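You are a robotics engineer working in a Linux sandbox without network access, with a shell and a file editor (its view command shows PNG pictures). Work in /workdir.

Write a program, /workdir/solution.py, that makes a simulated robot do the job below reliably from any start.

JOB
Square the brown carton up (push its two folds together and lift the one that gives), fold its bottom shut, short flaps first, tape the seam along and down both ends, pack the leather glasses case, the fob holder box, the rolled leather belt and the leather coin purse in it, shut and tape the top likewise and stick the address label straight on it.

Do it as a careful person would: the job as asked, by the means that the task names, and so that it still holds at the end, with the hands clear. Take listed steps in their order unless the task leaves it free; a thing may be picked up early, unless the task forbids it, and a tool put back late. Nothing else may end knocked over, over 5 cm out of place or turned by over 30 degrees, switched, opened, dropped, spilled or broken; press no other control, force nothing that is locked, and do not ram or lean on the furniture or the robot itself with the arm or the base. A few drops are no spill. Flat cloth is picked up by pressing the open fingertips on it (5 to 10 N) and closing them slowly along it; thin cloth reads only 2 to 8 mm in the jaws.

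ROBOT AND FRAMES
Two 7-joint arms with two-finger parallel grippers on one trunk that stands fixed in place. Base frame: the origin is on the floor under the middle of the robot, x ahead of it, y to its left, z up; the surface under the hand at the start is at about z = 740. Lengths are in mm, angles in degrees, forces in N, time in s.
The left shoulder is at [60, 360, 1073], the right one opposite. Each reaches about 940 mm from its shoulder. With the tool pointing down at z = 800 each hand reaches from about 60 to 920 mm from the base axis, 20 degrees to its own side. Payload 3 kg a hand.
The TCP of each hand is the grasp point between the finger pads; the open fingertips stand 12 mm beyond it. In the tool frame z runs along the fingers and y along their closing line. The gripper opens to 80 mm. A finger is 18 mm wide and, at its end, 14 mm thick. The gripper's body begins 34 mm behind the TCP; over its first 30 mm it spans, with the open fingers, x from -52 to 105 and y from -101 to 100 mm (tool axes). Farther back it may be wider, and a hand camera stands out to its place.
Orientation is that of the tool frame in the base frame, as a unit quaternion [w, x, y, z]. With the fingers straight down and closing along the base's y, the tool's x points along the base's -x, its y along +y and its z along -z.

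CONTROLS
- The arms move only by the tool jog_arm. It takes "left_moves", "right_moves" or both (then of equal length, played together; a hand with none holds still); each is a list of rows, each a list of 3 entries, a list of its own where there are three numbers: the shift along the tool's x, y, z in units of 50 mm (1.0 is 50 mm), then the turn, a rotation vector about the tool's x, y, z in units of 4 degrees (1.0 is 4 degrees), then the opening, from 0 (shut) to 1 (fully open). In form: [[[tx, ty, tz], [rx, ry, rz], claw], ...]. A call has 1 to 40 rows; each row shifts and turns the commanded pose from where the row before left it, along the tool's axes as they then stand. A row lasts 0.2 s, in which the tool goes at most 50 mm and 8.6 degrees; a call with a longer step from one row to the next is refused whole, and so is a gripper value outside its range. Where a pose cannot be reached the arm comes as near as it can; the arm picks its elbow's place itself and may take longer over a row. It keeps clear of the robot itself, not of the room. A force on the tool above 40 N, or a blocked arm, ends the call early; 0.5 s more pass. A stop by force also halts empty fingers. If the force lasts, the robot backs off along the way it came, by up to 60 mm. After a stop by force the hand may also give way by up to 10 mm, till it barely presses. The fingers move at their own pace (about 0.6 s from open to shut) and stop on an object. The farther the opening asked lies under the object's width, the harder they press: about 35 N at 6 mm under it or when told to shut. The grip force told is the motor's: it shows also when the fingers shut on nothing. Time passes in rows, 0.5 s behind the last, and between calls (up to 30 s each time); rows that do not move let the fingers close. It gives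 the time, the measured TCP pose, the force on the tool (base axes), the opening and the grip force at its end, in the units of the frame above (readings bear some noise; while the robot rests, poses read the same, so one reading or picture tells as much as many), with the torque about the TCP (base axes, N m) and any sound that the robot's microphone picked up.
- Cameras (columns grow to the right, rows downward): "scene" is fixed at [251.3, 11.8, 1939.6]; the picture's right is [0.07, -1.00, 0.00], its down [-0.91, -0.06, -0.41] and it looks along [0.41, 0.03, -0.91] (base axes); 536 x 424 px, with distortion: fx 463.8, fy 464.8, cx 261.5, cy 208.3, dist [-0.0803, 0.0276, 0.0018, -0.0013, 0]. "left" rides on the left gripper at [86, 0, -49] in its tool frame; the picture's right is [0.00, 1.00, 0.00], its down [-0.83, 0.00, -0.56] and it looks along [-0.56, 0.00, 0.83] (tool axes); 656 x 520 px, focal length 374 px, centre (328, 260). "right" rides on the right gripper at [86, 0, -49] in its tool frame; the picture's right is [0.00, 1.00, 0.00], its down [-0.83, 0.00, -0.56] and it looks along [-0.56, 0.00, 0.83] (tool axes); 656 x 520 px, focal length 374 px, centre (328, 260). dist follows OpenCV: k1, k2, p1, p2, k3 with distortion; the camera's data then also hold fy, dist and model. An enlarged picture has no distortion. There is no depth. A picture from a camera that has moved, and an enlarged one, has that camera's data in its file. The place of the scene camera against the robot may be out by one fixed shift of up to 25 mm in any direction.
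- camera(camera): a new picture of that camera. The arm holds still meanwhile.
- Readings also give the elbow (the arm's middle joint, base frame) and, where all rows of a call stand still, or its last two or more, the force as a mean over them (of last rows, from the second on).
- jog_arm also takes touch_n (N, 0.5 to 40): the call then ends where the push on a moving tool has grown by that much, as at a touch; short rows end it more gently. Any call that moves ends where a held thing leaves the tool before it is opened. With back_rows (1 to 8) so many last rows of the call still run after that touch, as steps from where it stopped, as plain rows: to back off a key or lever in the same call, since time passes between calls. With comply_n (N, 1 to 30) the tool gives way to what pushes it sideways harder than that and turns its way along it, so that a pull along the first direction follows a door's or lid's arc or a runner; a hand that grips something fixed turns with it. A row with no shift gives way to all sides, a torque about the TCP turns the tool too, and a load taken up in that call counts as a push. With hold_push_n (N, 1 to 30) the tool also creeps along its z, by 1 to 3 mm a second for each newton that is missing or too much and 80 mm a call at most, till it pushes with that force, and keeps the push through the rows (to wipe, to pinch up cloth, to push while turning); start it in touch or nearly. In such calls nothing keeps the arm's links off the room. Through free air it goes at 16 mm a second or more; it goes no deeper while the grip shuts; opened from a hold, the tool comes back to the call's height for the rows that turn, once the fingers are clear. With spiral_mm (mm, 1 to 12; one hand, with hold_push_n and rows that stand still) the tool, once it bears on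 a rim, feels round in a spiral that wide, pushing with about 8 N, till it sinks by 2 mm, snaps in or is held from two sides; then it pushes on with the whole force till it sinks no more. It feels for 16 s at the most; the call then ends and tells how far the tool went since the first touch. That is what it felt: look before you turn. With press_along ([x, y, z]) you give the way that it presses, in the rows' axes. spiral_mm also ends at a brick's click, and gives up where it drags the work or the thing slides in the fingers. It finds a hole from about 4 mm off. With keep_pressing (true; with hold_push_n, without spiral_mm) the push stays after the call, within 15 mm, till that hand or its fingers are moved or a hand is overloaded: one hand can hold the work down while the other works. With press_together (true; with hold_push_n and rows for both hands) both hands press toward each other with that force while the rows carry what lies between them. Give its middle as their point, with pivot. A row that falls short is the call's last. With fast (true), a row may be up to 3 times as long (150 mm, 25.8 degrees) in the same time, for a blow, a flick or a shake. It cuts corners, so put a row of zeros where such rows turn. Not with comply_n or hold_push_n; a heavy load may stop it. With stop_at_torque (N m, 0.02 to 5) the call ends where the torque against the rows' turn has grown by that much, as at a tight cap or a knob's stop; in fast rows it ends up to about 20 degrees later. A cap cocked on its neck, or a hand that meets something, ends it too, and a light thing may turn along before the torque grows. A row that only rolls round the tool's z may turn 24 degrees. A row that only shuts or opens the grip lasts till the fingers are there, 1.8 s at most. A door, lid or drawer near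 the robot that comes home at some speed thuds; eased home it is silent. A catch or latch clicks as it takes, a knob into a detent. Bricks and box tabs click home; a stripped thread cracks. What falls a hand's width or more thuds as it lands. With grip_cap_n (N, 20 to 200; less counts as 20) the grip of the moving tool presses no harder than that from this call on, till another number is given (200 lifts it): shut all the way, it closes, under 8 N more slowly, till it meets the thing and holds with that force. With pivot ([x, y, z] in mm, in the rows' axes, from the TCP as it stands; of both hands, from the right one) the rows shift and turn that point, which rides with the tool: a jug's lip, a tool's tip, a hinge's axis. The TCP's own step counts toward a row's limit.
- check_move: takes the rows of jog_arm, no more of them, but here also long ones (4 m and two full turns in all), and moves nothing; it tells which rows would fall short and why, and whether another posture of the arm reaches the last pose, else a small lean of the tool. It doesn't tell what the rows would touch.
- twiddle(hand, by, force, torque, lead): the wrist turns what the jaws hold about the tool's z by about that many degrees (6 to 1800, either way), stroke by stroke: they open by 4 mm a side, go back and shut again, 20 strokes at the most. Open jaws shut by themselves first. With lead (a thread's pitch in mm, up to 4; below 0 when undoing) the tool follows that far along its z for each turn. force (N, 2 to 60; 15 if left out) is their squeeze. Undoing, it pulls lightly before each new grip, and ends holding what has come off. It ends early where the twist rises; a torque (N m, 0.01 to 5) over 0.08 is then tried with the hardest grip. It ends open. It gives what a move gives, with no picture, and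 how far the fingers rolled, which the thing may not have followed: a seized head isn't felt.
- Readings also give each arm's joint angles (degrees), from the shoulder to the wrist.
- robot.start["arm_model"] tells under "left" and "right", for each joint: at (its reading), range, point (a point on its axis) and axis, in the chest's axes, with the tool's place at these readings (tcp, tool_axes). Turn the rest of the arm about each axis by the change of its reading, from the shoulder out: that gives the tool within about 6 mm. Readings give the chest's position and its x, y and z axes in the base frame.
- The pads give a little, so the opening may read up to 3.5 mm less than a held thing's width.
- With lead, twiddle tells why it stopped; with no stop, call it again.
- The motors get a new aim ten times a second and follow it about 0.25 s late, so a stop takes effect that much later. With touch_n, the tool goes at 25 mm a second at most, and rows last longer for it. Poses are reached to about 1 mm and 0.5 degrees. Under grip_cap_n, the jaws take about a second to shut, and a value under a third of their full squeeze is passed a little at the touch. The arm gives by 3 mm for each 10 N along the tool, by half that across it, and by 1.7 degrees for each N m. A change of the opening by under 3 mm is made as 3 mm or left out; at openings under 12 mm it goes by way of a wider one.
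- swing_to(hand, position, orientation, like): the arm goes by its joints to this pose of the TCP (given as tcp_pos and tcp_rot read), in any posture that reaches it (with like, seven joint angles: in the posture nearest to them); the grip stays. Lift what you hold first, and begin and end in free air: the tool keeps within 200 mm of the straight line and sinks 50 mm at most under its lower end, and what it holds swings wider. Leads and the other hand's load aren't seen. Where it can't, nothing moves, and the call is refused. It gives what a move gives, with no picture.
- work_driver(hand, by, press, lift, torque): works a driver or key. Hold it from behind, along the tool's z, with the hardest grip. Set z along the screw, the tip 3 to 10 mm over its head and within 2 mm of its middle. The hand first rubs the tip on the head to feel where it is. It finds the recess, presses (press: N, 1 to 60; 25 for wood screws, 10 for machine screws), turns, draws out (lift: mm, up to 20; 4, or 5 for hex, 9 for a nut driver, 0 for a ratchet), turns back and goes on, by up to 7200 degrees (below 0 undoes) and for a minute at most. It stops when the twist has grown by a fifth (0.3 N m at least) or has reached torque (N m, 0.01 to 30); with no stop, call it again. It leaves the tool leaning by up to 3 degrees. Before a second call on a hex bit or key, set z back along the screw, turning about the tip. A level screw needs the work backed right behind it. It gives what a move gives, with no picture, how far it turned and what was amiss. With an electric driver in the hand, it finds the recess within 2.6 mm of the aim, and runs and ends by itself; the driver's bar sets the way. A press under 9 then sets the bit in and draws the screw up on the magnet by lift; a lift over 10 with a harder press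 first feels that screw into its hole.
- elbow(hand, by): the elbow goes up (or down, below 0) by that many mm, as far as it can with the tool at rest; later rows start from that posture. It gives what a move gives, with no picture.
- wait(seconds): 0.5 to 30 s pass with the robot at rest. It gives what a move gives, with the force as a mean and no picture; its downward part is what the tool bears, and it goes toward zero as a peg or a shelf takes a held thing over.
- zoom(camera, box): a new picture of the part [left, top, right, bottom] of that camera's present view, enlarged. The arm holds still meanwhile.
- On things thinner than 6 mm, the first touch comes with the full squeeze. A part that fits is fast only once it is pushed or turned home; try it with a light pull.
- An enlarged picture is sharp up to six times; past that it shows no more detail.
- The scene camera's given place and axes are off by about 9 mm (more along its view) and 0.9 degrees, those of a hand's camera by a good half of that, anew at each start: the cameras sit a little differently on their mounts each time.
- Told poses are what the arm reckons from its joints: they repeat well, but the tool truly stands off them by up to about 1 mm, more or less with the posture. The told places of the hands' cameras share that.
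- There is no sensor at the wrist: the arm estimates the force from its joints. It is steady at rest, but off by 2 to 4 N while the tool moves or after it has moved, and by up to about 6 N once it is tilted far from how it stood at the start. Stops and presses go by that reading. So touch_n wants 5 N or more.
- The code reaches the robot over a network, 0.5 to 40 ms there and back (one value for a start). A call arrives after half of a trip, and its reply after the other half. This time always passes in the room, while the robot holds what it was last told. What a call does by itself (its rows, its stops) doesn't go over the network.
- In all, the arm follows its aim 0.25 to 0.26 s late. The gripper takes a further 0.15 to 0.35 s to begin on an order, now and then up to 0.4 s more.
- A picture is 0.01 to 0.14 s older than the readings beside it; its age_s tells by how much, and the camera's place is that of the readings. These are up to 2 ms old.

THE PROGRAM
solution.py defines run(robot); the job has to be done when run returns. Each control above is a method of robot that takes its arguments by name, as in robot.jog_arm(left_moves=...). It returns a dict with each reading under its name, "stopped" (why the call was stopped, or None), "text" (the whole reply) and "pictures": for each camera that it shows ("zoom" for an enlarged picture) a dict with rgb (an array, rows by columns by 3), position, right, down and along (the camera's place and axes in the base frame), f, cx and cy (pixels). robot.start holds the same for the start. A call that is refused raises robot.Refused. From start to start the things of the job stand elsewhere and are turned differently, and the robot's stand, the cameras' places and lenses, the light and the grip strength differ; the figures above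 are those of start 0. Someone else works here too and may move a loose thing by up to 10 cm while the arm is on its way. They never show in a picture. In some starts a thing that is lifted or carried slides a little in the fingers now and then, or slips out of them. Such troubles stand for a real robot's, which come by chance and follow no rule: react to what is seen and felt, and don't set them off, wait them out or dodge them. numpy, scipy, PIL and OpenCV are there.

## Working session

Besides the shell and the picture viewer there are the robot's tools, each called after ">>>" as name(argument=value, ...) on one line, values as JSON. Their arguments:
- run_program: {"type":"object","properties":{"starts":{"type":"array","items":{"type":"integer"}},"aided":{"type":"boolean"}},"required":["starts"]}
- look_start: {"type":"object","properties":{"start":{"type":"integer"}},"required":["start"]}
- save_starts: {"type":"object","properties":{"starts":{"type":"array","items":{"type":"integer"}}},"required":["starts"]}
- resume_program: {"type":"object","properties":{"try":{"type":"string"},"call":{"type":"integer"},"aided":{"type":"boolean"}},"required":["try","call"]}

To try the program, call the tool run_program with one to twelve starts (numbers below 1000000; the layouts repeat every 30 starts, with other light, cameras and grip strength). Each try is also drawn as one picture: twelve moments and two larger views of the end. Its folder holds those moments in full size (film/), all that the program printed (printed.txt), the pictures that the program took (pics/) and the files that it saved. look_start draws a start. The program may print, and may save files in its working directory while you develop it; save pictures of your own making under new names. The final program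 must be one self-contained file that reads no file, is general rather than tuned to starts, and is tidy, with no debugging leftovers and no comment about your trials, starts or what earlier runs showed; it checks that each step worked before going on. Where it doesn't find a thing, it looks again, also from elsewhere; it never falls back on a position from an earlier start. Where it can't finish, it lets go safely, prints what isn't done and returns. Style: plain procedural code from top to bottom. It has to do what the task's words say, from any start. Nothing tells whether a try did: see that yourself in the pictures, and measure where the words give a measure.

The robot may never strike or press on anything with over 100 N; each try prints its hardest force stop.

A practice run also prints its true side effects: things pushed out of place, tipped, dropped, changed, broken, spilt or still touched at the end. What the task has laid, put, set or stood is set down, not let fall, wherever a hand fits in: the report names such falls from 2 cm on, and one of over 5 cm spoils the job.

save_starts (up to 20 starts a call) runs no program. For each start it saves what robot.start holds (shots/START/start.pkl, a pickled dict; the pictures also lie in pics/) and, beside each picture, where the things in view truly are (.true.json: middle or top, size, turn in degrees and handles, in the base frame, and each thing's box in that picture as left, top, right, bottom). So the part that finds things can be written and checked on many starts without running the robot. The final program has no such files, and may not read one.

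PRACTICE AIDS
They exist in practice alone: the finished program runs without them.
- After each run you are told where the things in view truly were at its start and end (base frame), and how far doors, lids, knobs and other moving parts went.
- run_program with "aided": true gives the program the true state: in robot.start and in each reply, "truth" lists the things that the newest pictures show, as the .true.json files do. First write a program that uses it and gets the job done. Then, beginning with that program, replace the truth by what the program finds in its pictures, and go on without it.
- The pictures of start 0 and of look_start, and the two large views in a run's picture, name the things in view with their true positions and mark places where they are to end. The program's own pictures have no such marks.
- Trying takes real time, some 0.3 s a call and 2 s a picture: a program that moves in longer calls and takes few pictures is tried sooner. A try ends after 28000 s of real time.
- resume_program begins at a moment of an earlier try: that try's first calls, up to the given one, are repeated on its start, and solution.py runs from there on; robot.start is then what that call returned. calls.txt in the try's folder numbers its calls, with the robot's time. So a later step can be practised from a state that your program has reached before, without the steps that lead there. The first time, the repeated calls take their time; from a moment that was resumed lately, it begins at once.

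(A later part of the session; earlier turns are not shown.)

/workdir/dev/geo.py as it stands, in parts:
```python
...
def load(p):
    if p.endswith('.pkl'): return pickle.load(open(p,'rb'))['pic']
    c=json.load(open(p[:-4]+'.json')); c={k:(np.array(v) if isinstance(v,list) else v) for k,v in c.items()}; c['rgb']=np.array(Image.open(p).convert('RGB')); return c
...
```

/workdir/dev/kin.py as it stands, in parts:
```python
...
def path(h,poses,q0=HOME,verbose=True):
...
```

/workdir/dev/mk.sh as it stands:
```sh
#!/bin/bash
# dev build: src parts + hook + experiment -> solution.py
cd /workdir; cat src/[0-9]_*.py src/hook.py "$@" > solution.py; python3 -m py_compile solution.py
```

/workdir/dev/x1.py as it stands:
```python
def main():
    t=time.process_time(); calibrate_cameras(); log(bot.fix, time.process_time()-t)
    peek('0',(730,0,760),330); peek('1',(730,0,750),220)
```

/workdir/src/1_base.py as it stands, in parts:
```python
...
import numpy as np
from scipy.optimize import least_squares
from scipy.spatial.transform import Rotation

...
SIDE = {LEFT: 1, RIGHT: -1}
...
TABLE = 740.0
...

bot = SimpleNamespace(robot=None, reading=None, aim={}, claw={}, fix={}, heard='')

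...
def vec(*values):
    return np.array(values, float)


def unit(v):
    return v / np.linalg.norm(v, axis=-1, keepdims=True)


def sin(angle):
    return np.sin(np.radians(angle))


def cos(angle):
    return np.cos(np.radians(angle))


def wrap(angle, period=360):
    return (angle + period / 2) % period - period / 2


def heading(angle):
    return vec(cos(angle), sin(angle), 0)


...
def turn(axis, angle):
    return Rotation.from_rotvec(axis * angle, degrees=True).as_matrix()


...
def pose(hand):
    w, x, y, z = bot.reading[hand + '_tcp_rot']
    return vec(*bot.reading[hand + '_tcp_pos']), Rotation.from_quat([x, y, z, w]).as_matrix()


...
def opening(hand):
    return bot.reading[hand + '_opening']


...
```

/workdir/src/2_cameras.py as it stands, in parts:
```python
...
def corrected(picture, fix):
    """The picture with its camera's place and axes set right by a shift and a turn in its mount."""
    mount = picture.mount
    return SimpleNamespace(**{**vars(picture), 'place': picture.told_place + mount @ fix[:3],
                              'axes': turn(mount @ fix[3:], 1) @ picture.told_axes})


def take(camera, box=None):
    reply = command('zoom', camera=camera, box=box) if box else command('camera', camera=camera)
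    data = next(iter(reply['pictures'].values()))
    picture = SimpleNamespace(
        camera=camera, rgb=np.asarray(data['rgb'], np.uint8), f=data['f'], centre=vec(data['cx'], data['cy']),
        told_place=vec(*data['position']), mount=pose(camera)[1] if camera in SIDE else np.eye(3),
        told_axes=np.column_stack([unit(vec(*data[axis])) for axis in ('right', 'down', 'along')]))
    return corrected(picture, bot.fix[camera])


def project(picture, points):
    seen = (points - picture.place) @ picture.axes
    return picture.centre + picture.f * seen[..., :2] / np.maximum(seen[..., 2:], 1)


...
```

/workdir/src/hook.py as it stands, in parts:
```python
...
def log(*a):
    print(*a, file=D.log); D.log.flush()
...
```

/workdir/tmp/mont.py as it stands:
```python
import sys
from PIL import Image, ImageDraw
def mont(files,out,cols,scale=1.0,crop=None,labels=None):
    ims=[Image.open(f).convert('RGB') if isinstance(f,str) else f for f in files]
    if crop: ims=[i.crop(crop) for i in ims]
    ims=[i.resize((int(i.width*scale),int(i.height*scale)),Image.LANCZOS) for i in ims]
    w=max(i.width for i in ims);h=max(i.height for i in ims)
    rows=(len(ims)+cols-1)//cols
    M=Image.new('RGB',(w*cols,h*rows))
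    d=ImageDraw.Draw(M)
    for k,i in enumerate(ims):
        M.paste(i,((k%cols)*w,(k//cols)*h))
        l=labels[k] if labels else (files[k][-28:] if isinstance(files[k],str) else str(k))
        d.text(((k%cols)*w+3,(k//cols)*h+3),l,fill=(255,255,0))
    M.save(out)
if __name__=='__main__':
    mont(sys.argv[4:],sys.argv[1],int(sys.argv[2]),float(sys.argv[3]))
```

>>> run_program(starts=[19], aided=true)

```text
start 19: the program ran to its end; ended at 39 s after 34 calls; force stops 0; side effects: none; picture: runs/047_start19/film.png
truly, at the start (base frame, mm): brown carton middle [728.0, 50.0, 742.0], turned -124.0 degrees; leather glasses case middle [834.0, 346.0, 761.0], turned -93.0 degrees; brown carton inside top [693.0, 73.0, 813.0], turned -124.0 degrees; fob holder box middle [739.0, 346.0, 763.0], turned -86.0 degrees; rolled leather belt middle [644.0, 395.0, 760.0], turned 120.0 degrees; leather coin purse middle [647.0, 295.0, 757.0], turned -2.0 degrees; address label middle [797.0, -409.0, 815.0], turned -80.0 degrees; brown carton right bottom flap middle [567.0, -47.0, 744.0], turned to -0.0 degrees (shut 90.0, open 0.0); brown carton back bottom flap middle [580.0, -20.0, 751.0], turned to 0.0 degrees (shut 90.0, open 0.0); brown carton right wall middle [633.0, -92.0, 744.0], turned to 2.0 degrees (shut 90.0, open 0.0); order board middle [739.0, 346.0, 743.0], turned -90.0 degrees; brown carton back wall middle [650.0, -67.0, 751.0], turned to 178.0 degrees (shut 90.0, open 0.0)
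truly, at the end (base frame, mm): brown carton middle [728.0, 50.0, 742.0], turned -124.0 degrees; leather glasses case middle [834.0, 346.0, 761.0], turned -93.0 degrees; brown carton inside top [693.0, 73.0, 813.0], turned -124.0 degrees; fob holder box middle [739.0, 346.0, 763.0], turned -86.0 degrees; rolled leather belt middle [644.0, 395.0, 760.0], turned 120.0 degrees; leather coin purse middle [647.0, 295.0, 757.0], turned -2.0 degrees; address label middle [797.0, -409.0, 815.0], turned -80.0 degrees; order board middle [739.0, 346.0, 743.0], turned -90.0 degrees; red tape gun middle [740.0, -250.0, 769.0], turned 0.0 degrees; label feeder middle [823.0, -405.0, 777.0], turned -80.0 degrees
truly, parts that move: brown carton right bottom flap turns from 90 (shut) to 0 (open) degrees: -0 at the start, -0 to -0 on the way, -0 at the end; brown carton back bottom flap turns from 90 (shut) to 0 (open) degrees: 0 at the start, 0 to 0 on the way, 0 at the end; brown carton right wall turns from 90 (shut) to 0 (open) degrees: 2 at the start, 2 to 2 on the way, 2 at the end; brown carton back wall turns from 90 (shut) to 0 (open) degrees: 178 at the start, 178 to 178 on the way, 178 at the end; brown carton left bottom flap turns from 90 (shut) to 0 (open) degrees: 0 at the start, 0 to 0 on the way, 0 at the end; brown carton front bottom flap turns from 90 (shut) to 0 (open) degrees: 0 at the start, 0 to 0 on the way, 0 at the end; brown carton left wall turns from 90 (shut) to 0 (open) degrees: 2 at the start, 2 to 2 on the way, 2 at the end; brown carton left top flap turns from 90 (shut) to 0 (open) degrees: 0 at the start, 0 to 0 on the way, 0 at the end
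```

```bash
cd /workdir; d=$(ls -d runs/* | tail -1); cat $d/log.txt $d/printed.txt; python3 - <<E
import sys,glob; sys.path.insert(0,'tmp')
from mont import mont
mont(sorted(glob.glob('$d/pics/*.png'))[3:],'tmp/m.png',5,.45)
E
```

```text
{'scene': array([ -1.4, -11.6,  22.7,  -0.9,   0.2,  -0.4]), 'left': array([ 8.4,  1.9, -8.1, -0.4, -0.1, -0.3]), 'right': array([-3.7,  0.4,  4.6, -0.3,  0.3, -0.5])} 5.464002954000001
  ## 33 0 @728,50,742 y-124.0 t0
  ## 34 1 @728,50,742 y-124.0 t0
real s 35 robot s 35 calls 34
```

View /workdir/tmp/m.png

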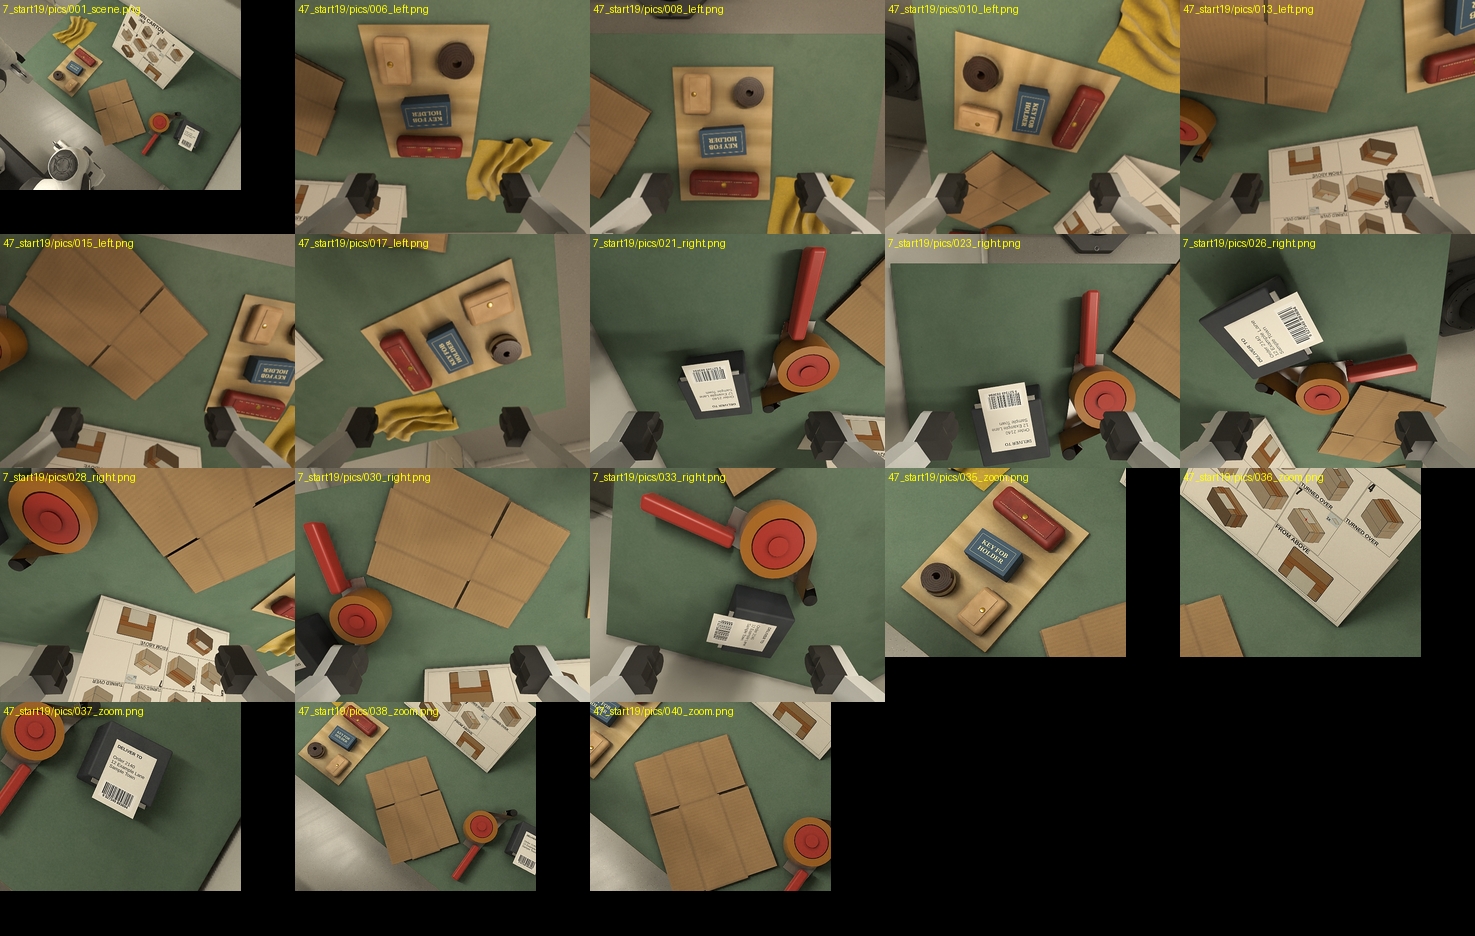

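```bash
cd /workdir; python3 - <<'E'
import pickle,numpy as np
np.set_printoptions(precision=2,suppress=True,linewidth=170)
for s in range(30):
    d=pickle.load(open('shots/%d/start.pkl'%s,'rb')); p=d['pictures']['scene']; l=d['pictures']['left']
    print(s,np.round(p['position']).astype(int),np.array(p['along']),'f%.0f'%p['f'],p['rgb'].shape[:2],'| hand f%.0f'%l['f'],l['cx'],l['cy'],l['rgb'].shape[:2],np.round(d['left_tcp_pos']).astype(int),np.round(d['right_tcp_pos']).astype(int),np.round(d['chest position']))
print({k:v for k,v in p.items() if k!='rgb'}); print({k:v for k,v in l.items() if k!='rgb'})
E
cat runs/047_start19/pics/035_zoom.json; cat runs/047_start19/pics/001_scene.json
```

```text
0 [ 251   12 1940] [ 0.41  0.03 -0.91] f464 (424, 536) | hand f374 328.0 260.0 (520, 656) [ 318  692 1021] [ 529 -153 1062] [   0.    0. 1073.]
1 [ 488   88 1777] [ 0.24 -0.06 -0.97] f470 (424, 536) | hand f374 328.0 260.0 (520, 656) [ 486  349 1040] [ 510 -158  998] [  -0.   -0. 1073.]
2 [ 330   61 2124] [ 0.3  -0.03 -0.95] f526 (424, 536) | hand f374 328.0 260.0 (520, 656) [ 461  324 1034] [ 678 -115 1035] [  -0.    0. 1073.]
3 [ 510  -45 1821] [ 0.21  0.11 -0.97] f392 (424, 536) | hand f374 328.0 260.0 (520, 656) [ 502  385 1082] [ 543 -160 1028] [  -0.    0. 1073.]
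4 [ 349 1031 1991] [ 0.24 -0.61 -0.76] f526 (424, 536) | hand f374 328.0 260.0 (520, 656) [ 309  698 1009] [ 496 -143 1032] [  -0.    0. 1073.]
5 [ 551 -143 1801] [ 0.14  0.18 -0.97] f424 (424, 536) | hand f374 328.0 260.0 (520, 656) [ 440  328 1052] [525 -86 981] [  -0.    0. 1073.]
6 [ 438   18 1800] [ 0.26  0.01 -0.96] f420 (424, 536) | hand f374 328.0 260.0 (520, 656) [ 541  375 1023] [ 480  -75 1035] [   0.    0. 1073.]
7 [ 426  226 1730] [ 0.33 -0.18 -0.93] f474 (424, 536) | hand f374 328.0 260.0 (520, 656) [ 460  238 1060] [ 614 -190 1042] [  -0.    0. 1073.]
8 [ 438  119 1830] [ 0.16 -0.05 -0.99] f389 (424, 536) | hand f374 328.0 260.0 (520, 656) [ 543  343 1037] [479 -80 978] [  -0.   -0. 1073.]
9 [ 454  222 1778] [ 0.28 -0.19 -0.94] f475 (424, 536) | hand f374 328.0 260.0 (520, 656) [ 501  256 1081] [ 528 -171  988] [  -0.   -0. 1073.]
10 [ 558  303 1835] [ 0.17 -0.16 -0.97] f302 (424, 536) | hand f374 328.0 260.0 (520, 656) [ 561  357 1081] [ 572 -142 1036] [  -0.   -0. 1073.]
11 [ 485   49 1778] [ 0.22 -0.01 -0.97] f415 (424, 536) | hand f374 328.0 260.0 (520, 656) [ 452  310 1003] [ 503 -165 1020] [  -0.    0. 1073.]
12 [ 463  -93 1770] [ 0.26  0.1  -0.96] f426 (424, 536) | hand f374 328.0 260.0 (520, 656) [ 478  262 1080] [ 514  -92 1069] [   0.    0. 1073.]
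13 [ 571  452 1953] [ 0.13 -0.28 -0.95] f398 (424, 536) | hand f374 328.0 260.0 (520, 656) [ 324  686 1041] [ 600 -176 1031] [   0.   -0. 1073.]
14 [ 456 -215 1806] [ 0.21  0.27 -0.94] f423 (424, 536) | hand f374 328.0 260.0 (520, 656) [ 565  358 1082] [482 -56 977] [   0.    0. 1073.]
15 [ 490   -2 1842] [ 0.21  0.02 -0.98] f431 (424, 536) | hand f374 328.0 260.0 (520, 656) [ 506  334 1052] [481 -62 998] [   0.   -0. 1073.]
16 [ 528  -15 1807] [ 0.18  0.04 -0.98] f425 (424, 536) | hand f374 328.0 260.0 (520, 656) [ 563  312 1008] [ 544 -162 1068] [   0.    0. 1073.]
17 [ 507 -393 2069] [ 0.14  0.31 -0.94] f501 (424, 536) | hand f374 328.0 260.0 (520, 656) [558 365 991] [ 482  -57 1032] [  -0.   -0. 1073.]
18 [ 453  -34 1774] [ 0.26  0.04 -0.96] f416 (424, 536) | hand f374 328.0 260.0 (520, 656) [ 564  351 1005] [ 555 -135 1075] [  -0.   -0. 1073.]
19 [ 500 -142 1833] [ 0.24  0.19 -0.95] f438 (424, 536) | hand f374 328.0 260.0 (520, 656) [ 512  382 1086] [ 405  -68 1085] [   0.    0. 1073.]
20 [ 321   -7 2097] [ 0.31  0.01 -0.95] f526 (424, 536) | hand f374 328.0 260.0 (520, 656) [ 421  335 1058] [ 632 -196 1046] [  -0.   -0. 1073.]
21 [ 524   92 1890] [ 0.16 -0.07 -0.98] f521 (424, 536) | hand f374 328.0 260.0 (520, 656) [ 502  312 1024] [ 479  -79 1014] [  -0.    0. 1073.]
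22 [ 392 -105 1811] [ 0.36  0.14 -0.92] f430 (424, 536) | hand f374 328.0 260.0 (520, 656) [ 514  395 1001] [ 670 -180  976] [   0.    0. 1073.]
23 [ 485  357 1974] [ 0.19 -0.21 -0.96] f399 (424, 536) | hand f374 328.0 260.0 (520, 656) [311 696 983] [ 508 -110 1079] [  -0.   -0. 1073.]
24 [ 483   62 1815] [ 0.23 -0.03 -0.97] f466 (424, 536) | hand f374 328.0 260.0 (520, 656) [ 527  255 1068] [ 636 -142  991] [  -0.    0. 1073.]
25 [ 228  -97 2046] [ 0.41  0.07 -0.91] f526 (424, 536) | hand f374 328.0 260.0 (520, 656) [574 386 992] [ 607 -191 1083] [  -0.    0. 1073.]
26 [ 604 -178 1775] [ 0.08  0.22 -0.97] f361 (424, 536) | hand f374 328.0 260.0 (520, 656) [ 578  394 1053] [ 637 -168  977] [  -0.    0. 1073.]
27 [ 528   18 1814] [ 0.18  0.02 -0.98] f437 (424, 536) | hand f374 328.0 260.0 (520, 656) [ 458  282 1075] [ 578 -173 1063] [  -0.    0. 1073.]
28 [ 520  -28 1813] [ 0.21  0.06 -0.98] f435 (424, 536) | hand f374 328.0 260.0 (520, 656) [ 490  279 1058] [ 480  -74 1040] [  -0.    0. 1073.]
29 [ 459   48 1799] [ 0.25 -0.01 -0.97] f452 (424, 536) | hand f374 328.0 260.0 (520, 656) [ 458  285 1041] [ 567 -120 1038] [  -0.   -0. 1073.]
{'position': array([ 459.2,   48.1, 1799.2]), 'right': array([-0.03, -1.  ,  0.  ]), 'down': array([-0.97,  0.03, -0.25]), 'along': array([ 0.25, -0.01, -0.97]), 'f': 451.5, 'cx': 261.5, 'cy': 208.3, 'fy': 452.5, 'dist': array([-0.08,  0.03,  0.  , -0.  ,  0.  ]), 'model': 'radial', 'age_s': 0.085}
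{'position': array([ 370.4,  284.8, 1089.3]), 'right': array([-0.,  1.,  0.]), 'down': array([0.83, 0.  , 0.56]), 'along': array([ 0.56,  0.  , -0.83]), 'f': 373.6, 'cx': 328.0, 'cy': 260.0, 'age_s': 0.034}
{"position": [500.3, -142.4, 1833.3], "right": [0.618, -0.7862, 0.0], "down": [-0.748, -0.5879, -0.3079], "along": [0.2421, 0.1903, -0.9514], "f": 1467.9, "cx": 563.7, "cy": 381.9, "age_s": 0.109}{"position": [500.3, -142.4, 1833.3], "right": [0.618, -0.7862, 0.0], "down": [-0.748, -0.5879, -0.3079], "along": [0.2421, 0.1903, -0.9514], "f": 438.1, "cx": 261.5, "cy": 208.3, "fy": 439.1, "dist": [-0.0803, 0.0276, 0.0018, -0.0013, 0], "model": "radial", "age_s": 0.11}
```

```bash
cd /workdir
cat > tmp/c1.py <<'E'
import pickle,json,glob,numpy as np,cv2
from scipy.spatial.transform import Rotation as Rot
np.set_printoptions(precision=2,suppress=True,linewidth=200)
def proj(p,P):
    d=np.atleast_2d(P)-p['position']; x=d@p['right']/(d@p['along']); y=d@p['down']/(d@p['along'])
    if 'dist' in p:
        r=x*x+y*y; k=1+p['dist'][0]*r+p['dist'][1]*r*r; x,y=x*k,y*k
    return np.column_stack([p['cx']+p['f']*x,p['cy']+p['f']*y])
res={}
for s in range(30):
    d=pickle.load(open('shots/%d/start.pkl'%s,'rb')); T={}
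    for f in glob.glob('shots/%d/pics/*.true.json'%s):
        for t in json.load(open(f))['things']: T[t['name']]=t
    for cam in('left','right'):
        p=d['pictures'][cam]; im=cv2.blur(p['rgb'].astype(np.float32),(5,5))+1
        def col(n,off,name):
            if n not in T: return
            t=T[n]; P=np.array(t['centre'],float); P[2]=t['foot_top_z'][1]; P+=Rot.from_euler('z',t['yaw'],degrees=True).apply(off)
            u=proj(p,P)[0].astype(int)
            if 5<u[0]<650 and 5<u[1]<360:
                c=im[u[1],u[0]]; res.setdefault(name,[]).append([np.log(c[0]/c[1]),np.log(c[2]/c[1]),c[1]])
        col('brown carton',[40,0,0],'carton'); col('leather glasses case',[30,0,0],'case'); col('fob holder box',[30,0,0],'box'); col('leather coin purse',[18,0,0],'purse')
        col('rolled leather belt',[15,0,0],'belt'); col('order board',[-70,0,0],'board');  col('order board',[0,55,0],'board'); col('red tape gun',[38,30,0],'hub'); col('red tape gun',[38,54,0],'roll'); col('address label',[30,20,0],'label')
        col('order board',[130,0,-6],'table'); col('red tape gun',[-100,-70,-58],'table')
        c=im[505,60]; res.setdefault('finger',[]).append([np.log(c[0]/c[1]),np.log(c[2]/c[1]),c[1]])
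for n,v in res.items():
    v=np.array(v); print('%-7s'%n,len(v),'R/G',np.percentile(v[:,0],[0,10,50,90,100]),'B/G',np.percentile(v[:,1],[0,10,50,90,100]),'G',np.percentile(v[:,2],[0,10,50,90,100]).astype(int))
import sys; sys.path.insert(0,'tmp'); from mont import mont
mont([glob.glob('shots/%d/pics/*left.png'%s)[0] for s in (1,2,3,5,7,8,9,10,11,12,14,15,16,20,21,24,25,26)],'tmp/m.png',6,.38,labels=list(map(str,(1,2,3,5,7,8,9,10,11,12,14,15,16,20,21,24,25,26))))
E
python3 tmp/c1.py
```

```text
finger  60 R/G [-0.08 -0.02  0.03  0.08  0.1 ] B/G [-0.2  -0.13 -0.09 -0.02  0.02] G [ 80  95 112 141 164]
hub     16 R/G [0.86 0.91 1.   1.16 1.23] B/G [-0.28 -0.25 -0.16 -0.12 -0.07] G [39 46 55 74 83]
roll    16 R/G [0.27 0.38 0.46 0.53 0.6 ] B/G [-1.05 -0.89 -0.72 -0.55 -0.5 ] G [ 75  78  97 137 147]
label   12 R/G [-0.05  0.01  0.03  0.07  0.1 ] B/G [-0.12 -0.09 -0.07 -0.03 -0.  ] G [ 55  69 170 191 227]
table   66 R/G [-0.28 -0.19 -0.12  0.2   0.32] B/G [-0.47 -0.32 -0.24 -0.18 -0.14] G [ 58  69 102 128 174]
carton  47 R/G [0.13 0.21 0.28 0.32 0.35] B/G [-0.5  -0.47 -0.42 -0.34 -0.29] G [ 66  86 110 137 163]
box     23 R/G [-0.4  -0.34 -0.18 -0.05  0.02] B/G [-0.12 -0.08  0.11  0.23  0.3 ] G [ 50  68  88 113 125]
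purse   27 R/G [0.14 0.19 0.26 0.3  0.31] B/G [-0.47 -0.43 -0.39 -0.3  -0.27] G [ 83 110 140 165 172]
belt    26 R/G [0.17 0.22 0.31 0.35 0.38] B/G [-0.34 -0.28 -0.24 -0.14 -0.11] G [31 41 48 54 56]
board   41 R/G [-0.22 -0.13  0.17  0.24  0.27] B/G [-0.53 -0.47 -0.32  0.07  0.19] G [ 44  71 103 150 157]
case    9 R/G [0.44 0.72 0.89 1.   1.01] B/G [-0.29 -0.28 -0.22 -0.08 -0.05] G [42 44 53 66 82]
```

View /workdir/tmp/m.png

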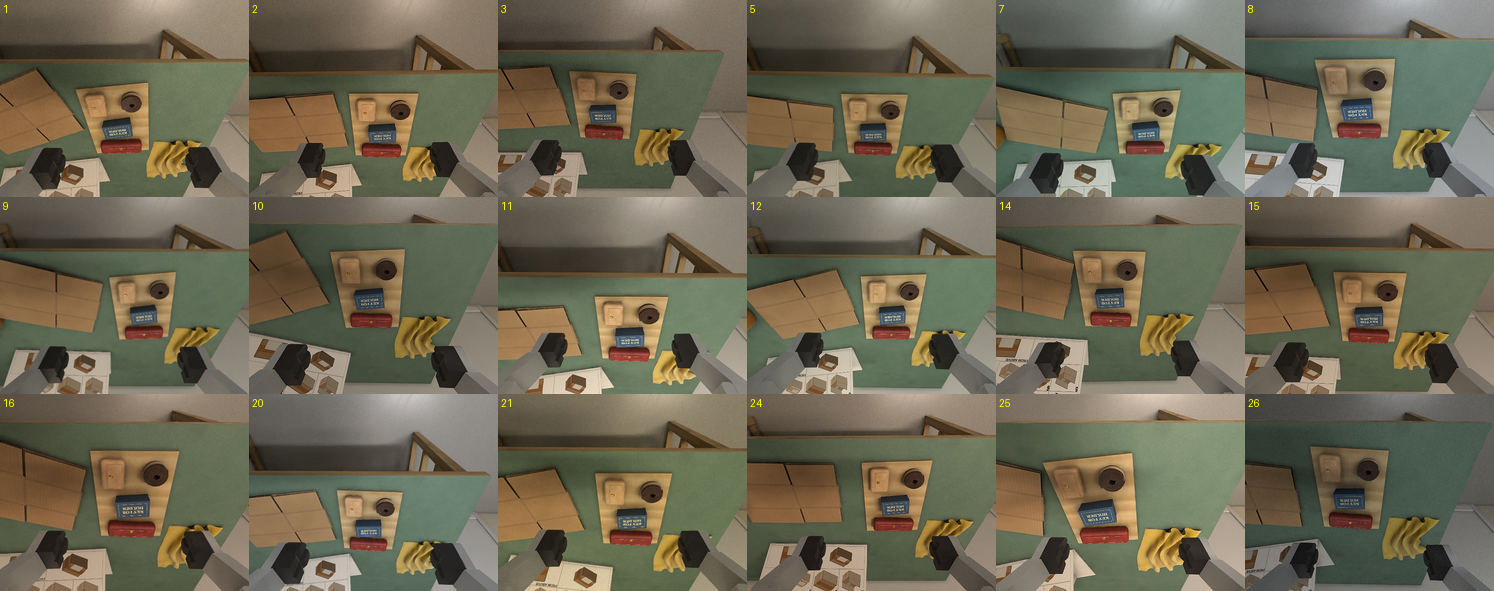

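```bash
cd /workdir; cat > tmp/c2.py <<'E'
import pickle,glob,numpy as np,cv2
rows=[]
ims=[pickle.load(open('runs/047_start19/p_007.pkl','rb'))['pic']['rgb'][100:460,130:490]]+[pickle.load(open('shots/%d/start.pkl'%s,'rb'))['pictures']['left']['rgb'][90:450,130:490] for s in (26,25,10,16)]
for rgb in ims:
    l=np.log(cv2.GaussianBlur(rgb.astype(np.float32),(0,0),1.2)+4); u,v=l[...,0]-l[...,1],l[...,2]-l[...,1]
    g=(u<-.03)&(v<-.08); u0,v0,l0=np.median(u[g]),np.median(v[g]),np.median(l[...,1][g]); u-=u0; v-=v0; print(u0,v0,np.exp(l0))
    f=lambda a,lo,hi: cv2.applyColorMap(np.clip((a-lo)/(hi-lo)*255,0,255).astype(np.uint8),cv2.COLORMAP_TURBO)
    rows.append(np.vstack([rgb[...,::-1],f(u+v,-.1,.5),f(u-v,-.2,1)]))
cv2.imwrite('tmp/m.png',cv2.resize(np.hstack(rows),None,fx=.8,fy=.8,interpolation=cv2.INTER_AREA))
E
ls runs/047_start19/*.pkl | tr '\n' ' ' | sed 's/runs.047_start19.//g'; python3 tmp/c2.py
```

```text
p_001.pkl p_005.pkl p_007.pkl p_009.pkl p_011.pkl p_013.pkl p_015.pkl p_018.pkl p_020.pkl p_022.pkl p_024.pkl p_026.pkl p_028.pkl p_030.pkl p_031.pkl p_032.pkl p_033.pkl p_034.pkl -0.10579157 -0.28629112 108.62199
-0.19657922 -0.14646721 84.35759
-0.11618519 -0.23565769 131.3826
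-0.1328187 -0.22347212 88.1364
-0.079969406 -0.2663436 99.28139
```

View /workdir/tmp/m.png

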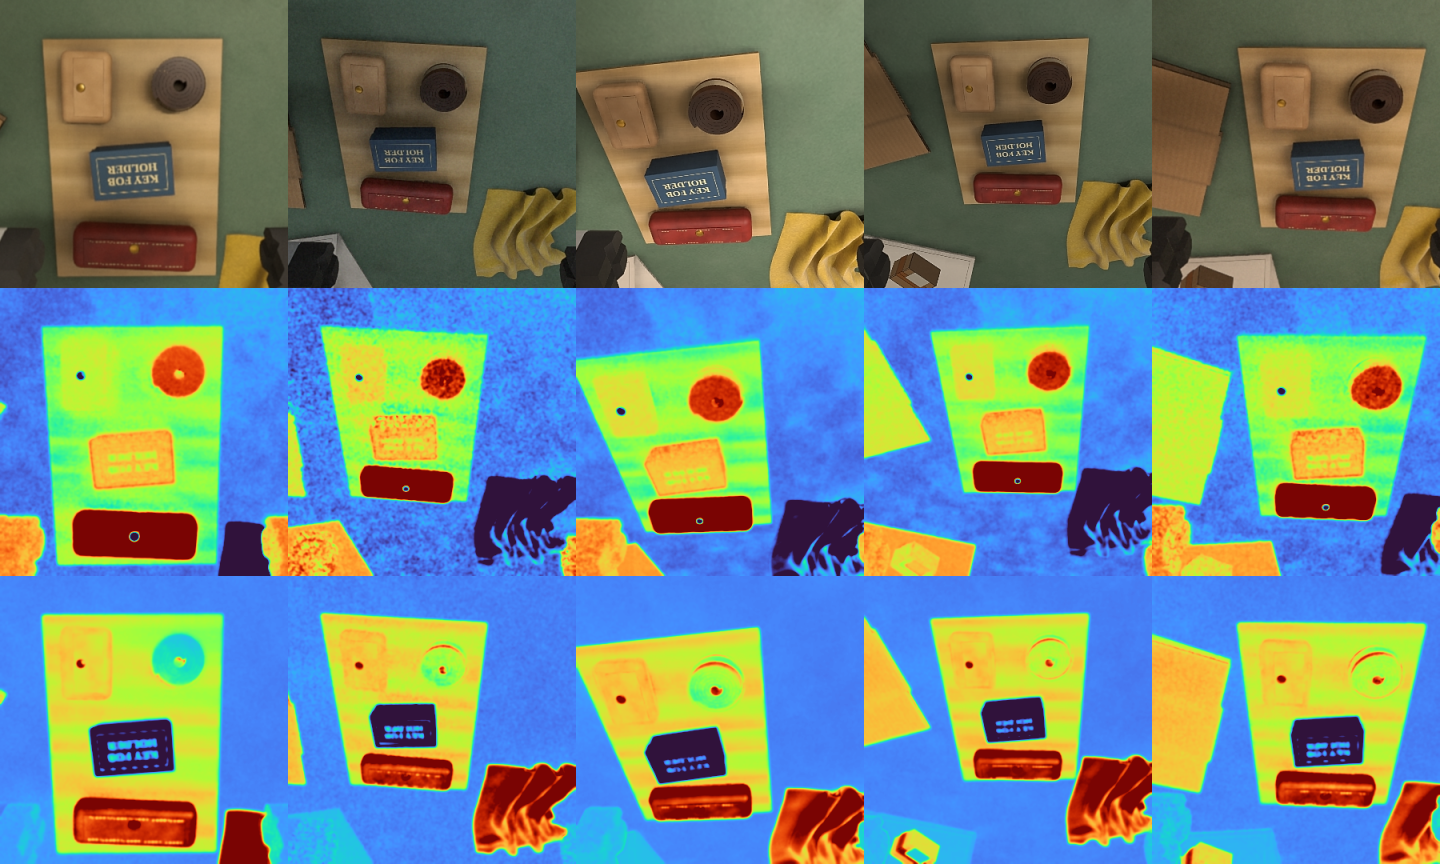

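```bash
cd /workdir; cat > tmp/c3.py <<'E'
import pickle,json,glob,numpy as np,cv2
from scipy.spatial.transform import Rotation as Rot
np.set_printoptions(precision=3,suppress=True,linewidth=200)
A=[];B=[]
for s in range(30):
    d=pickle.load(open('shots/%d/start.pkl'%s,'rb')); T={}
    for f in glob.glob('shots/%d/pics/*.true.json'%s):
        for t in json.load(open(f))['things']: T[t['name']]=t
    if 'order board' not in T: continue
    p=d['pictures']['left']; l=np.log(cv2.GaussianBlur(p['rgb'].astype(np.float32),(0,0),2)+4); u,v=l[...,0]-l[...,1],l[...,2]-l[...,1]
    def mask(n,k,z=None):
        t=T[n]; P=np.array([[a*t['size'][0]*k/2,b*t['size'][1]*k/2,0] for a in(-1,1) for b in(-1,1)]); P=Rot.from_euler('z',t['yaw'],degrees=True).apply(P)+t['centre']
        P=np.vstack([P*[1,1,0]+[0,0,h] for h in t['foot_top_z']])-p['position']; U=np.column_stack([P@p['right'],P@p['down']])/(P@p['along'])[:,None]*p['f']+[p['cx'],p['cy']]
        m=np.zeros(u.shape,np.uint8); cv2.fillConvexPoly(m,cv2.convexHull(U.astype(np.int32)),1); return m>0
    b=mask('order board',.9); 
    for n in('leather glasses case','fob holder box','rolled leather belt','leather coin purse'): b&=~cv2.dilate(mask(n,1.1).astype(np.uint8),np.ones((9,9))).astype(bool)
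    b[370:]=0; a=mask('leather coin purse',.7); a[370:]=0
    if a.sum()<300: continue
    F=np.dstack([u,v]); m=np.median(F[b],0); A.append(F[a]-m); B.append(F[b]-m); print(s,np.median(F[a],0)-m,end=' ')
A=np.vstack(A);B=np.vstack(B); B=B[(abs(B)<.15).all(1)]; A=A[(abs(A)<.15).all(1)]
w=np.linalg.solve(np.cov(B.T)+np.cov(A.T),A.mean(0)-B.mean(0)); w/=w[0]; print('\n',w,(A@w).mean(),(A@w).std(),(B@w).mean(),(B@w).std())
E
python3 tmp/c3.py
```

```text
1 [0.059 0.002] 2 [0.058 0.004] 3 [0.071 0.001] 6 [0.071 0.004] 8 [ 0.072 -0.015] 10 [0.071 0.   ] 11 [0.05  0.012] 12 [0.056 0.006] 14 [ 0.065 -0.004] 15 [0.061 0.004] 16 [0.067 0.004] 17 [ 0.079 -0.004] 18 [ 0.075 -0.001] 19 [0.073 0.002] 20 [0.057 0.01 ] 21 [0.053 0.007] 22 [ 0.063 -0.015] 25 [ 0.078 -0.008] 26 [ 0.069 -0.007] 27 [0.052 0.008] 28 [0.055 0.013] 29 [0.054 0.008] 
 [1.    0.352] 0.0640313107137015 0.01154940894601217 -0.0006393902903826317 0.009974236546801735
```

```bash
cd /workdir; python3 - <<'E'
s=open('src/1_base.py').read()
s=s.replace("from scipy.optimize import least_squares\n","from scipy.optimize import least_squares, minimize\n")
s=s.replace("fix={}, heard='')","fix={}, green={}, heard='')")
open('src/1_base.py','w').write(s)
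E
cat > src/3_shapes.py <<'E'
# ---------------------------------------------------------------- shapes
# A shape is a list of convex solids, each given by its corners.

LONG, WIDE, FLAP, CARD = 200.0, 140.0, 70.0, 3.5    # the carton's walls, flaps and thickness
LONG_HINGE, SHORT_HINGE = 48.0, 44.0                # the flaps' hinges from the walls' middle
BOTTOM_UP, UPRIGHT = TABLE + LONG_HINGE + FLAP, TABLE + CARD + LONG_HINGE   # height of the walls' middle
CORNERS = np.array([[i, j, k] for i in (-1, 1) for j in (-1, 1) for k in (0, 1)], float)


def block(length, width, low, high, x=0, y=0):
    return CORNERS * vec(length / 2, width / 2, high - low) + vec(x, y, low)


def drum(radius, low, high, x=0, y=0):
    return np.array([heading(angle) * radius + vec(x, y, z) for angle in range(0, 360, 20) for z in (low, high)])


def placed(shape, x, y, yaw):
    rotation = turn(Z, yaw).T
    return [solid @ rotation + vec(x, y, 0) for solid in shape]


def tube(angle, upper, lower):
    """The carton about its middle, axis up and long walls along x, its walls meeting at an angle.

    upper and lower are each end's flaps (right, far, left, near), in degrees folded inward."""
    across = heading(angle)
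    sides = [(-across * WIDE / 2, X, LONG), (X * LONG / 2, across, WIDE),
             (across * WIDE / 2, -X, LONG), (-X * LONG / 2, -across, WIDE)]
    shape = []
    for k, (middle, along, size) in enumerate(sides):
        out, hinge = vec(along[1], -along[0], 0), SHORT_HINGE if k % 2 else LONG_HINGE
        shape.append(middle - hinge * Z + CORNERS @ [along * size / 2, out * CARD / 2, 2 * hinge * Z]
                     + out * CARD / 2)
        for way, fold in (Z, upper[k]), (-Z, lower[k]):
            reach, face = way * cos(fold) - out * sin(fold), out * cos(fold) + way * sin(fold)
            shape.append(middle + way * hinge + face * CARD / 2
                         + CORNERS @ [along * (size / 2 - 2), face * CARD / 2, reach * FLAP])
    return shape


def standing(level, x, y, yaw, angle, *flaps):
    """The carton on end: bottom up on its open top flaps, or upright on its shut bottom."""
    shape = tube(angle, flaps, [0 if level == BOTTOM_UP else 90] * 4)
    return placed([solid + level * Z for solid in shape], x, y, yaw)


def lying(x, y, yaw, angle):
    """The carton on the long wall with its middle at (x, y), axis toward yaw, opened to the right."""
    axes = np.array([-Y, Z, -X])
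    middle = heading(angle) * WIDE / 2 @ axes + (TABLE + CARD) * Z
    return placed([solid @ axes + middle for solid in tube(angle, [0] * 4, [0] * 4)], x, y, yaw)


def rounded(length, width, height):
    return [np.vstack([block(length - 14, width, 4, height - 4), block(length, width - 14, 4, height - 4),
                       block(length - 14, width - 14, 0, height)])]


BOARD_TOP = TABLE + 6
LABEL_TOP = TABLE + 75
HUB = vec(38.5, 7.5, 29)        # the gun's hub and roller, from its middle
ROLLER = vec(142, -51, 0)
GUN_LEVEL = TABLE + 29


def thing(name, colour, shape, level, top, size=None, period=180):
    return SimpleNamespace(name=name, colour=colour, shape=shape, level=level, top=top, size=size,
                           period=period, at=None)


BOARD = thing('order board', 'not green', [block(290, 200, 0, 6)], TABLE, 6)
GUN = thing('tape gun', 'red', [drum(37, 28, 29, *HUB[:2]), block(132, 22, -14, 14, -87, -18)],
            GUN_LEVEL, 22, period=360)
LABEL = thing('address label', 'white', [block(114, 76, 0, 0)], LABEL_TOP, 0)
CASE = thing('glasses case', 'red', rounded(145, 52, 30), BOARD_TOP, 24, (145, 52, 30))
FOB_BOX = thing('fob holder box', 'blue', [block(88, 55, 0, 34)], BOARD_TOP, 26, (88, 55, 34))
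BELT = thing('belt', 'dark brown', [drum(28, 0, 28)], BOARD_TOP, 22, (58, 58, 28), period=10)
PURSE = thing('coin purse', 'tan', rounded(78, 54, 22), BOARD_TOP, 16, (78, 54, 22))


def shape_at(item, x, y, yaw):
    return placed([solid + item.level * Z for solid in item.shape], x, y, yaw)


def hand_shape(hand):
    """A hand with its fingers and wrist, a little oversize, where it is now."""
    place, rotation = pose(hand)
    half = opening(hand) / 2
    parts = [block(70, 215, -110, -30), block(50, 40, -90, -40, 88), drum(55, -260, -100)]
    for side in 1, -1:
        parts += [np.vstack([block(24, 20, 0, 15, 0, side * (half + 7)),
                             block(28, 32, -34, -15, 0, side * (half + 15))])]
    return [solid @ rotation.T + place for solid in parts]


E
cat > src/4_vision.py <<'E'
# ---------------------------------------------------------------- finding things

def cover(picture, shape):
    """The pixels that a shape covers."""
    mask = np.zeros(picture.rgb.shape[:2], np.uint8)
    for solid in shape:
        pixels = np.clip(project(picture, solid), -4000, 4000)
        cv2.fillConvexPoly(mask, cv2.convexHull(np.int32(pixels * 16)), 1, shift=4)
    return mask


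def tints(picture):
    """Each pixel's redness, blueness and lightness (log ratios) against the green table's."""
    logs = np.log(cv2.GaussianBlur(picture.rgb.astype(np.float32), (0, 0), 1.0) + 4)
    red, blue, light = logs[..., 0] - logs[..., 1], logs[..., 2] - logs[..., 1], logs[..., 1]
    green = (red + blue < -0.2) & (red < 0.02) & (blue < 0) & (light > 3.6)
    if green.mean() > 0.1 or picture.camera not in bot.green:
        bot.green[picture.camera] = [np.median(layer[green]) for layer in (red, blue, light)]
    return [layer - table for layer, table in zip((red, blue, light), bot.green[picture.camera])]


def evidence(picture, colour, hidden=()):
    """How much each pixel speaks for (up to 1) or against (down to -1) a colour; 0 where it is hidden."""
    red, blue, light = tints(picture)
    if colour == 'brown':
        grey = np.clip((red - 0.08) / 0.06, 0, 1)
        score = np.clip((red - blue - 0.31) / 0.12, 0.6 * grey - 1, 1)
        score[(red > 0.8) | (red + blue < -0.15)] = -0.4
    elif colour == 'not green':
        score = (np.maximum(red, blue) - 0.17) / 0.08
    elif colour == 'red':
        score = np.minimum(red - 0.7, red + blue - 0.45) / 0.12
    elif colour == 'blue':
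        score = np.minimum(blue - red - 0.05, blue - 0.15) / 0.1
    elif colour == 'dark brown':
        score = np.minimum(np.minimum(red + blue - 0.34, 0.75 - red), red - blue + 0.1) / 0.06
    elif colour == 'white':
        score = np.minimum(light - 0.1, 2 * (0.35 - red + blue)) / 0.15
    else:
        tan = cv2.GaussianBlur(red + 0.35 * blue, (0, 0), 1.5)
        wood = (red - blue > 0.35) & (red < 0.6) & (cover(picture, shape_at(BOARD, *BOARD.at)) > 0)
        tan -= np.median(tan[wood]) if wood.sum() > 500 else 0.26
        score = np.minimum(np.minimum(tan - 0.032, 0.13 - tan) / 0.02, (light + 0.25) / 0.1)
    return np.float32(np.clip(score, -1, 1) * (1 - cover(picture, [*picture.hands, *hidden])))


def agreement(views, shape):
    """The evidence inside a shape's outlines, less that just outside them; near 2 for a perfect match."""
    inside, outside = [], []
    for picture, score in views:
        mask = cover(picture, shape)
        rim = cv2.dilate(mask, np.ones((13, 13))) - mask
        core = cv2.erode(mask, np.ones((13, 13)))
        inside.append(score[(mask > core) & (score != 0)])
        outside.append(score[(rim > 0) & (score != 0)])
    inside, outside = np.concatenate(inside), np.concatenate(outside)
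    return inside.mean() - outside.mean() if min(len(inside), len(outside)) > 200 else 0.0


def refine(views, model, values, steps):
    """Adjust the values that have a step, till the model's shape covers the most evidence."""
    values, steps = vec(*values), vec(*steps)
    free = np.eye(len(values))[steps > 0] * steps

    def cost(change):
        shape, total = model(*(values + change @ free)), 0
        for picture, score in views:
            mask = cover(picture, shape)
            total -= cv2.mean(score, mask)[0] * cv2.countNonZero(mask)
        return total

    best = np.zeros(len(free))
    for size in 1, -0.4, 0.15:
        simplex = best + np.vstack([0 * best, size * np.eye(len(best))])
        best = minimize(cost, best, method='Nelder-Mead', options={
            'initial_simplex': simplex, 'xatol': 0.02, 'fatol': 1e9, 'maxfev': 80 * len(best)}).x
    return values + best @ free


def search(views, model, level, yaws, region):
    """The place and yaw in a region (x from, to, y from, to) at which a model's plan fits best."""
    cell, reach = 3.0, 75
    xs, ys = (np.arange(low, high + cell, cell) for low, high in (region[:2], region[2:]))
    grid = np.stack(np.meshgrid(xs[0] + cell * np.arange(-reach, len(xs) + reach),
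                                ys[0] + cell * np.arange(-reach, len(ys) + reach), [level]), -1)[:, :, 0]
    plan = sum(cv2.remap(cv2.blur(score, (3, 3)), np.float32(project(picture, grid)), None, cv2.INTER_LINEAR)
               for picture, score in views)
    best = -np.inf, None
    for yaw in yaws:
        mask = np.zeros((2 * reach + 1,) * 2, np.uint8)
        for solid in model(0, 0, yaw):
            cv2.fillConvexPoly(mask, cv2.convexHull(np.int32(np.round(solid[:, :2] / cell) + reach)), 1)
        rim = cv2.dilate(mask, np.ones((7, 7))) - mask
        scores = cv2.matchTemplate(plan, np.float32(mask / mask.sum() - 0.6 * rim / rim.sum()), cv2.TM_CCORR)
        _, top, _, (i, j) = cv2.minMaxLoc(scores)
        if top > best[0]:
            best = top, (xs[i], ys[j], yaw)
    return best[1]


def locate(item, pictures, region, hidden=()):
    """A thing's place and yaw from pictures, and how well its shape agrees with them."""
    views = [(picture, evidence(picture, item.colour, hidden)) for picture in pictures]

    def model(x, y, yaw):
        return shape_at(item, x, y, yaw)

    rough = search(views, model, item.level + item.top, range(-90, item.period - 90, 10), region)
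    x, y, yaw = refine(views, model, rough, (5, 5, 5 * (item.period > 10)))
    return vec(x, y, wrap(yaw, item.period)), agreement(views, model(x, y, yaw))


E
python3 - <<'E'
s=open('/workdir/src/2_cameras.py').read()
s=s.replace("""        told_axes=np.column_stack([unit(vec(*data[axis])) for axis in ('right', 'down', 'along')]))
""","""        told_axes=np.column_stack([unit(vec(*data[axis])) for axis in ('right', 'down', 'along')]),
        hands=[solid for hand in SIDE for solid in hand_shape(hand)[3 if hand == camera else 0:]])
""")
open('/workdir/src/2_cameras.py','w').write(s)
E
cat > dev/off.py <<'E'
"""offline helpers: exec this"""
import glob,pickle,json,time,sys,os
for _f in sorted(glob.glob('/workdir/src/[0-9]_*.py')): exec(compile(open(_f).read(),_f,'exec'))
sys.path.insert(0,'/workdir/tmp'); sys.path.insert(0,'/workdir/dev'); from mont import mont
from PIL import Image
np.set_printoptions(precision=1,suppress=True,linewidth=190)
def rundir(r): return glob.glob('/workdir/runs/%03d_*'%r)[0]
def load(r,n,fix=None):
    d=pickle.load(open(rundir(r)+'/p_%03d.pkl'%n,'rb')); p=SimpleNamespace(**d['pic']); bot.reading=d['reading']
    p.hands=[s for h in SIDE for s in hand_shape(h)[3 if h==p.camera else 0:]]
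    p.truth=d['truth']; p.who=d['who']; p.n=n; p.fix=d['fix']
    return corrected(p,(fix or d['fix'])[p.camera])
def numbers(r): return sorted(int(f[-7:-4]) for f in glob.glob(rundir(r)+'/p_*.pkl'))
def outline(p,*shapes,img=None):
    im=(p.rgb if img is None else img).copy()
    for sh,c in zip(shapes,[(255,255,0),(0,255,255),(255,0,255)]*9):
        cs,_=cv2.findContours(cover(p,sh),cv2.RETR_LIST,cv2.CHAIN_APPROX_NONE); cv2.drawContours(im,cs,-1,c,1)
    return Image.fromarray(im)
def evimg(e): return np.dstack([np.uint8(127+127*e)]*3)
TN={'order board':'order board','tape gun':'red tape gun','address label':'address label','glasses case':'leather glasses case','fob holder box':'fob holder box','belt':'rolled leather belt','coin purse':'leather coin purse'}
def err(item,at,T):
    t=T[TN[item.name]]; yaw=t['yaw']+(90 if item in(BOARD,LABEL) else 0)
    return vec(at[0]-t['centre'][0],at[1]-t['centre'][1],wrap(at[2]-yaw,item.period) if item is not BELT else 0)
E
cat > tmp/v1.py <<'E'
exec(open('/workdir/dev/off.py').read())
r=int(sys.argv[1]); ns=numbers(r); fix=load(r,ns[-1]).fix; P=[load(r,n,fix) for n in ns]; T={}
for p in P: T.update(p.truth)
print({k:np.round(v,1).tolist() for k,v in fix.items()})
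Lp=[p for p in P if p.camera=='left']; Rp=[p for p in P if p.camera=='right']; Sp=[p for p in P if p.camera=='scene'][1:]
ims=[]
for item,sets,reg in [(i,[[Lp[0]],[Lp[1]],[Lp[2]],[Lp[5]],[Sp[0]]],(560,900,150,520)) for i in(BOARD,CASE,FOB_BOX,BELT,PURSE)]+[(i,[[Rp[0]],[Rp[1]],[Rp[2]],[Rp[5]],[Sp[2]]],(560,900,-560,-120)) for i in(GUN,LABEL)]:
    o=[]
    for ps in sets:
        at,q=locate(item,ps,reg); o.append('%s q%.1f'%(err(item,at,T),q))
        if ps is sets[1]: item.at=at; ims.append(outline(ps[0],shape_at(item,*at),img=evimg(evidence(ps[0],item.colour))))
    print('%-14s'%item.name,*o)
t=T['brown carton']; o=[]
for ps in ([Lp[4]],[Rp[4]],[Sp[-1]]):
    views=[(p,evidence(p,'brown',shape_at(BOARD,*BOARD.at))) for p in ps]; m=lambda x,y,a:lying(x,y,a,2)
    t0=time.time(); v=refine(views,m,search(views,m,TABLE+8,range(-60,61,10),(560,900,-100,250)),(8,8,4)); o.append('%s q%.1f %.1fs'%(v-vec(*t['centre'][:2],t['yaw']+90),agreement(views,m(*v)),time.time()-t0))
print('carton',*o); ims.append(outline(Rp[4],m(*v),Rp[4].hands))
mont(ims,'/workdir/tmp/m.png',4,.55)
E
python3 tmp/v1.py 47
```

```text
{'scene': [-1.4, -11.6, 22.7, -0.9, 0.2, -0.4], 'left': [8.4, 1.9, -8.1, -0.4, -0.1, -0.3], 'right': [-3.7, 0.4, 4.6, -0.3, 0.3, -0.5]}
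order board    [0.2 0.2 0.1] q1.7 [0.1 0.6 0.1] q1.8 [-0.2  0.1  0.4] q1.8 [-0.   0.9  0.2] q1.8 [0.3 1.5 0.4] q1.9
glasses case   [5.3 1.  1. ] q1.1 [0.1 1.  2.8] q0.9 [ 2.3 -2.1  1.6] q1.1 [ 2.9  3.9 -1.5] q1.2 [ 2.3  2.5 -0.5] q1.3
fob holder box [4.3 0.9 1.3] q1.3 [1.2 0.9 3.5] q1.3 [ 0.8 -3.2  1. ] q1.5 [ 1.2  4.6 -2.1] q1.3 [ 1.2  2.4 -2.8] q1.4
belt           [3.1 1.3 0. ] q1.1 [-0.9  0.4  0. ] q1.5 [-4.3 -6.8  0. ] q0.9 [-3.5 16.9  0. ] q0.8 [-0.3  6.   0. ] q0.5
coin purse     [1.2 1.2 0.5] q1.5 [-0.2  1.7  1.2] q1.4 [-0.9  1.2  1.3] q1.4 [ 0.6  4.  -0.4] q1.1 [ 0.1  3.3 -1.5] q1.2
tape gun       [-4.   0.7  0.5] q1.5 [-3.   0.7  0.5] q1.5 [-2.3 -0.1 -1.3] q1.3 [-3.1  2.2  1.2] q1.5 [-2.9  1.6  0.4] q1.8
address label  [ 1.1 -0.6 -0.6] q1.7 [ 1.1 -0.8 -0.6] q1.7 [ 1.3 -0.2 -0.1] q1.7 [ 1.1 -1.4 -0.6] q1.8 [ 0.7 -1.1 -0.5] q1.9
carton [-0.8 -0.1  0.4] q1.7 0.1s [-0.3 -0.3  0.6] q1.7 0.1s [-0.3 -1.2  0.6] q1.7 0.1s
```

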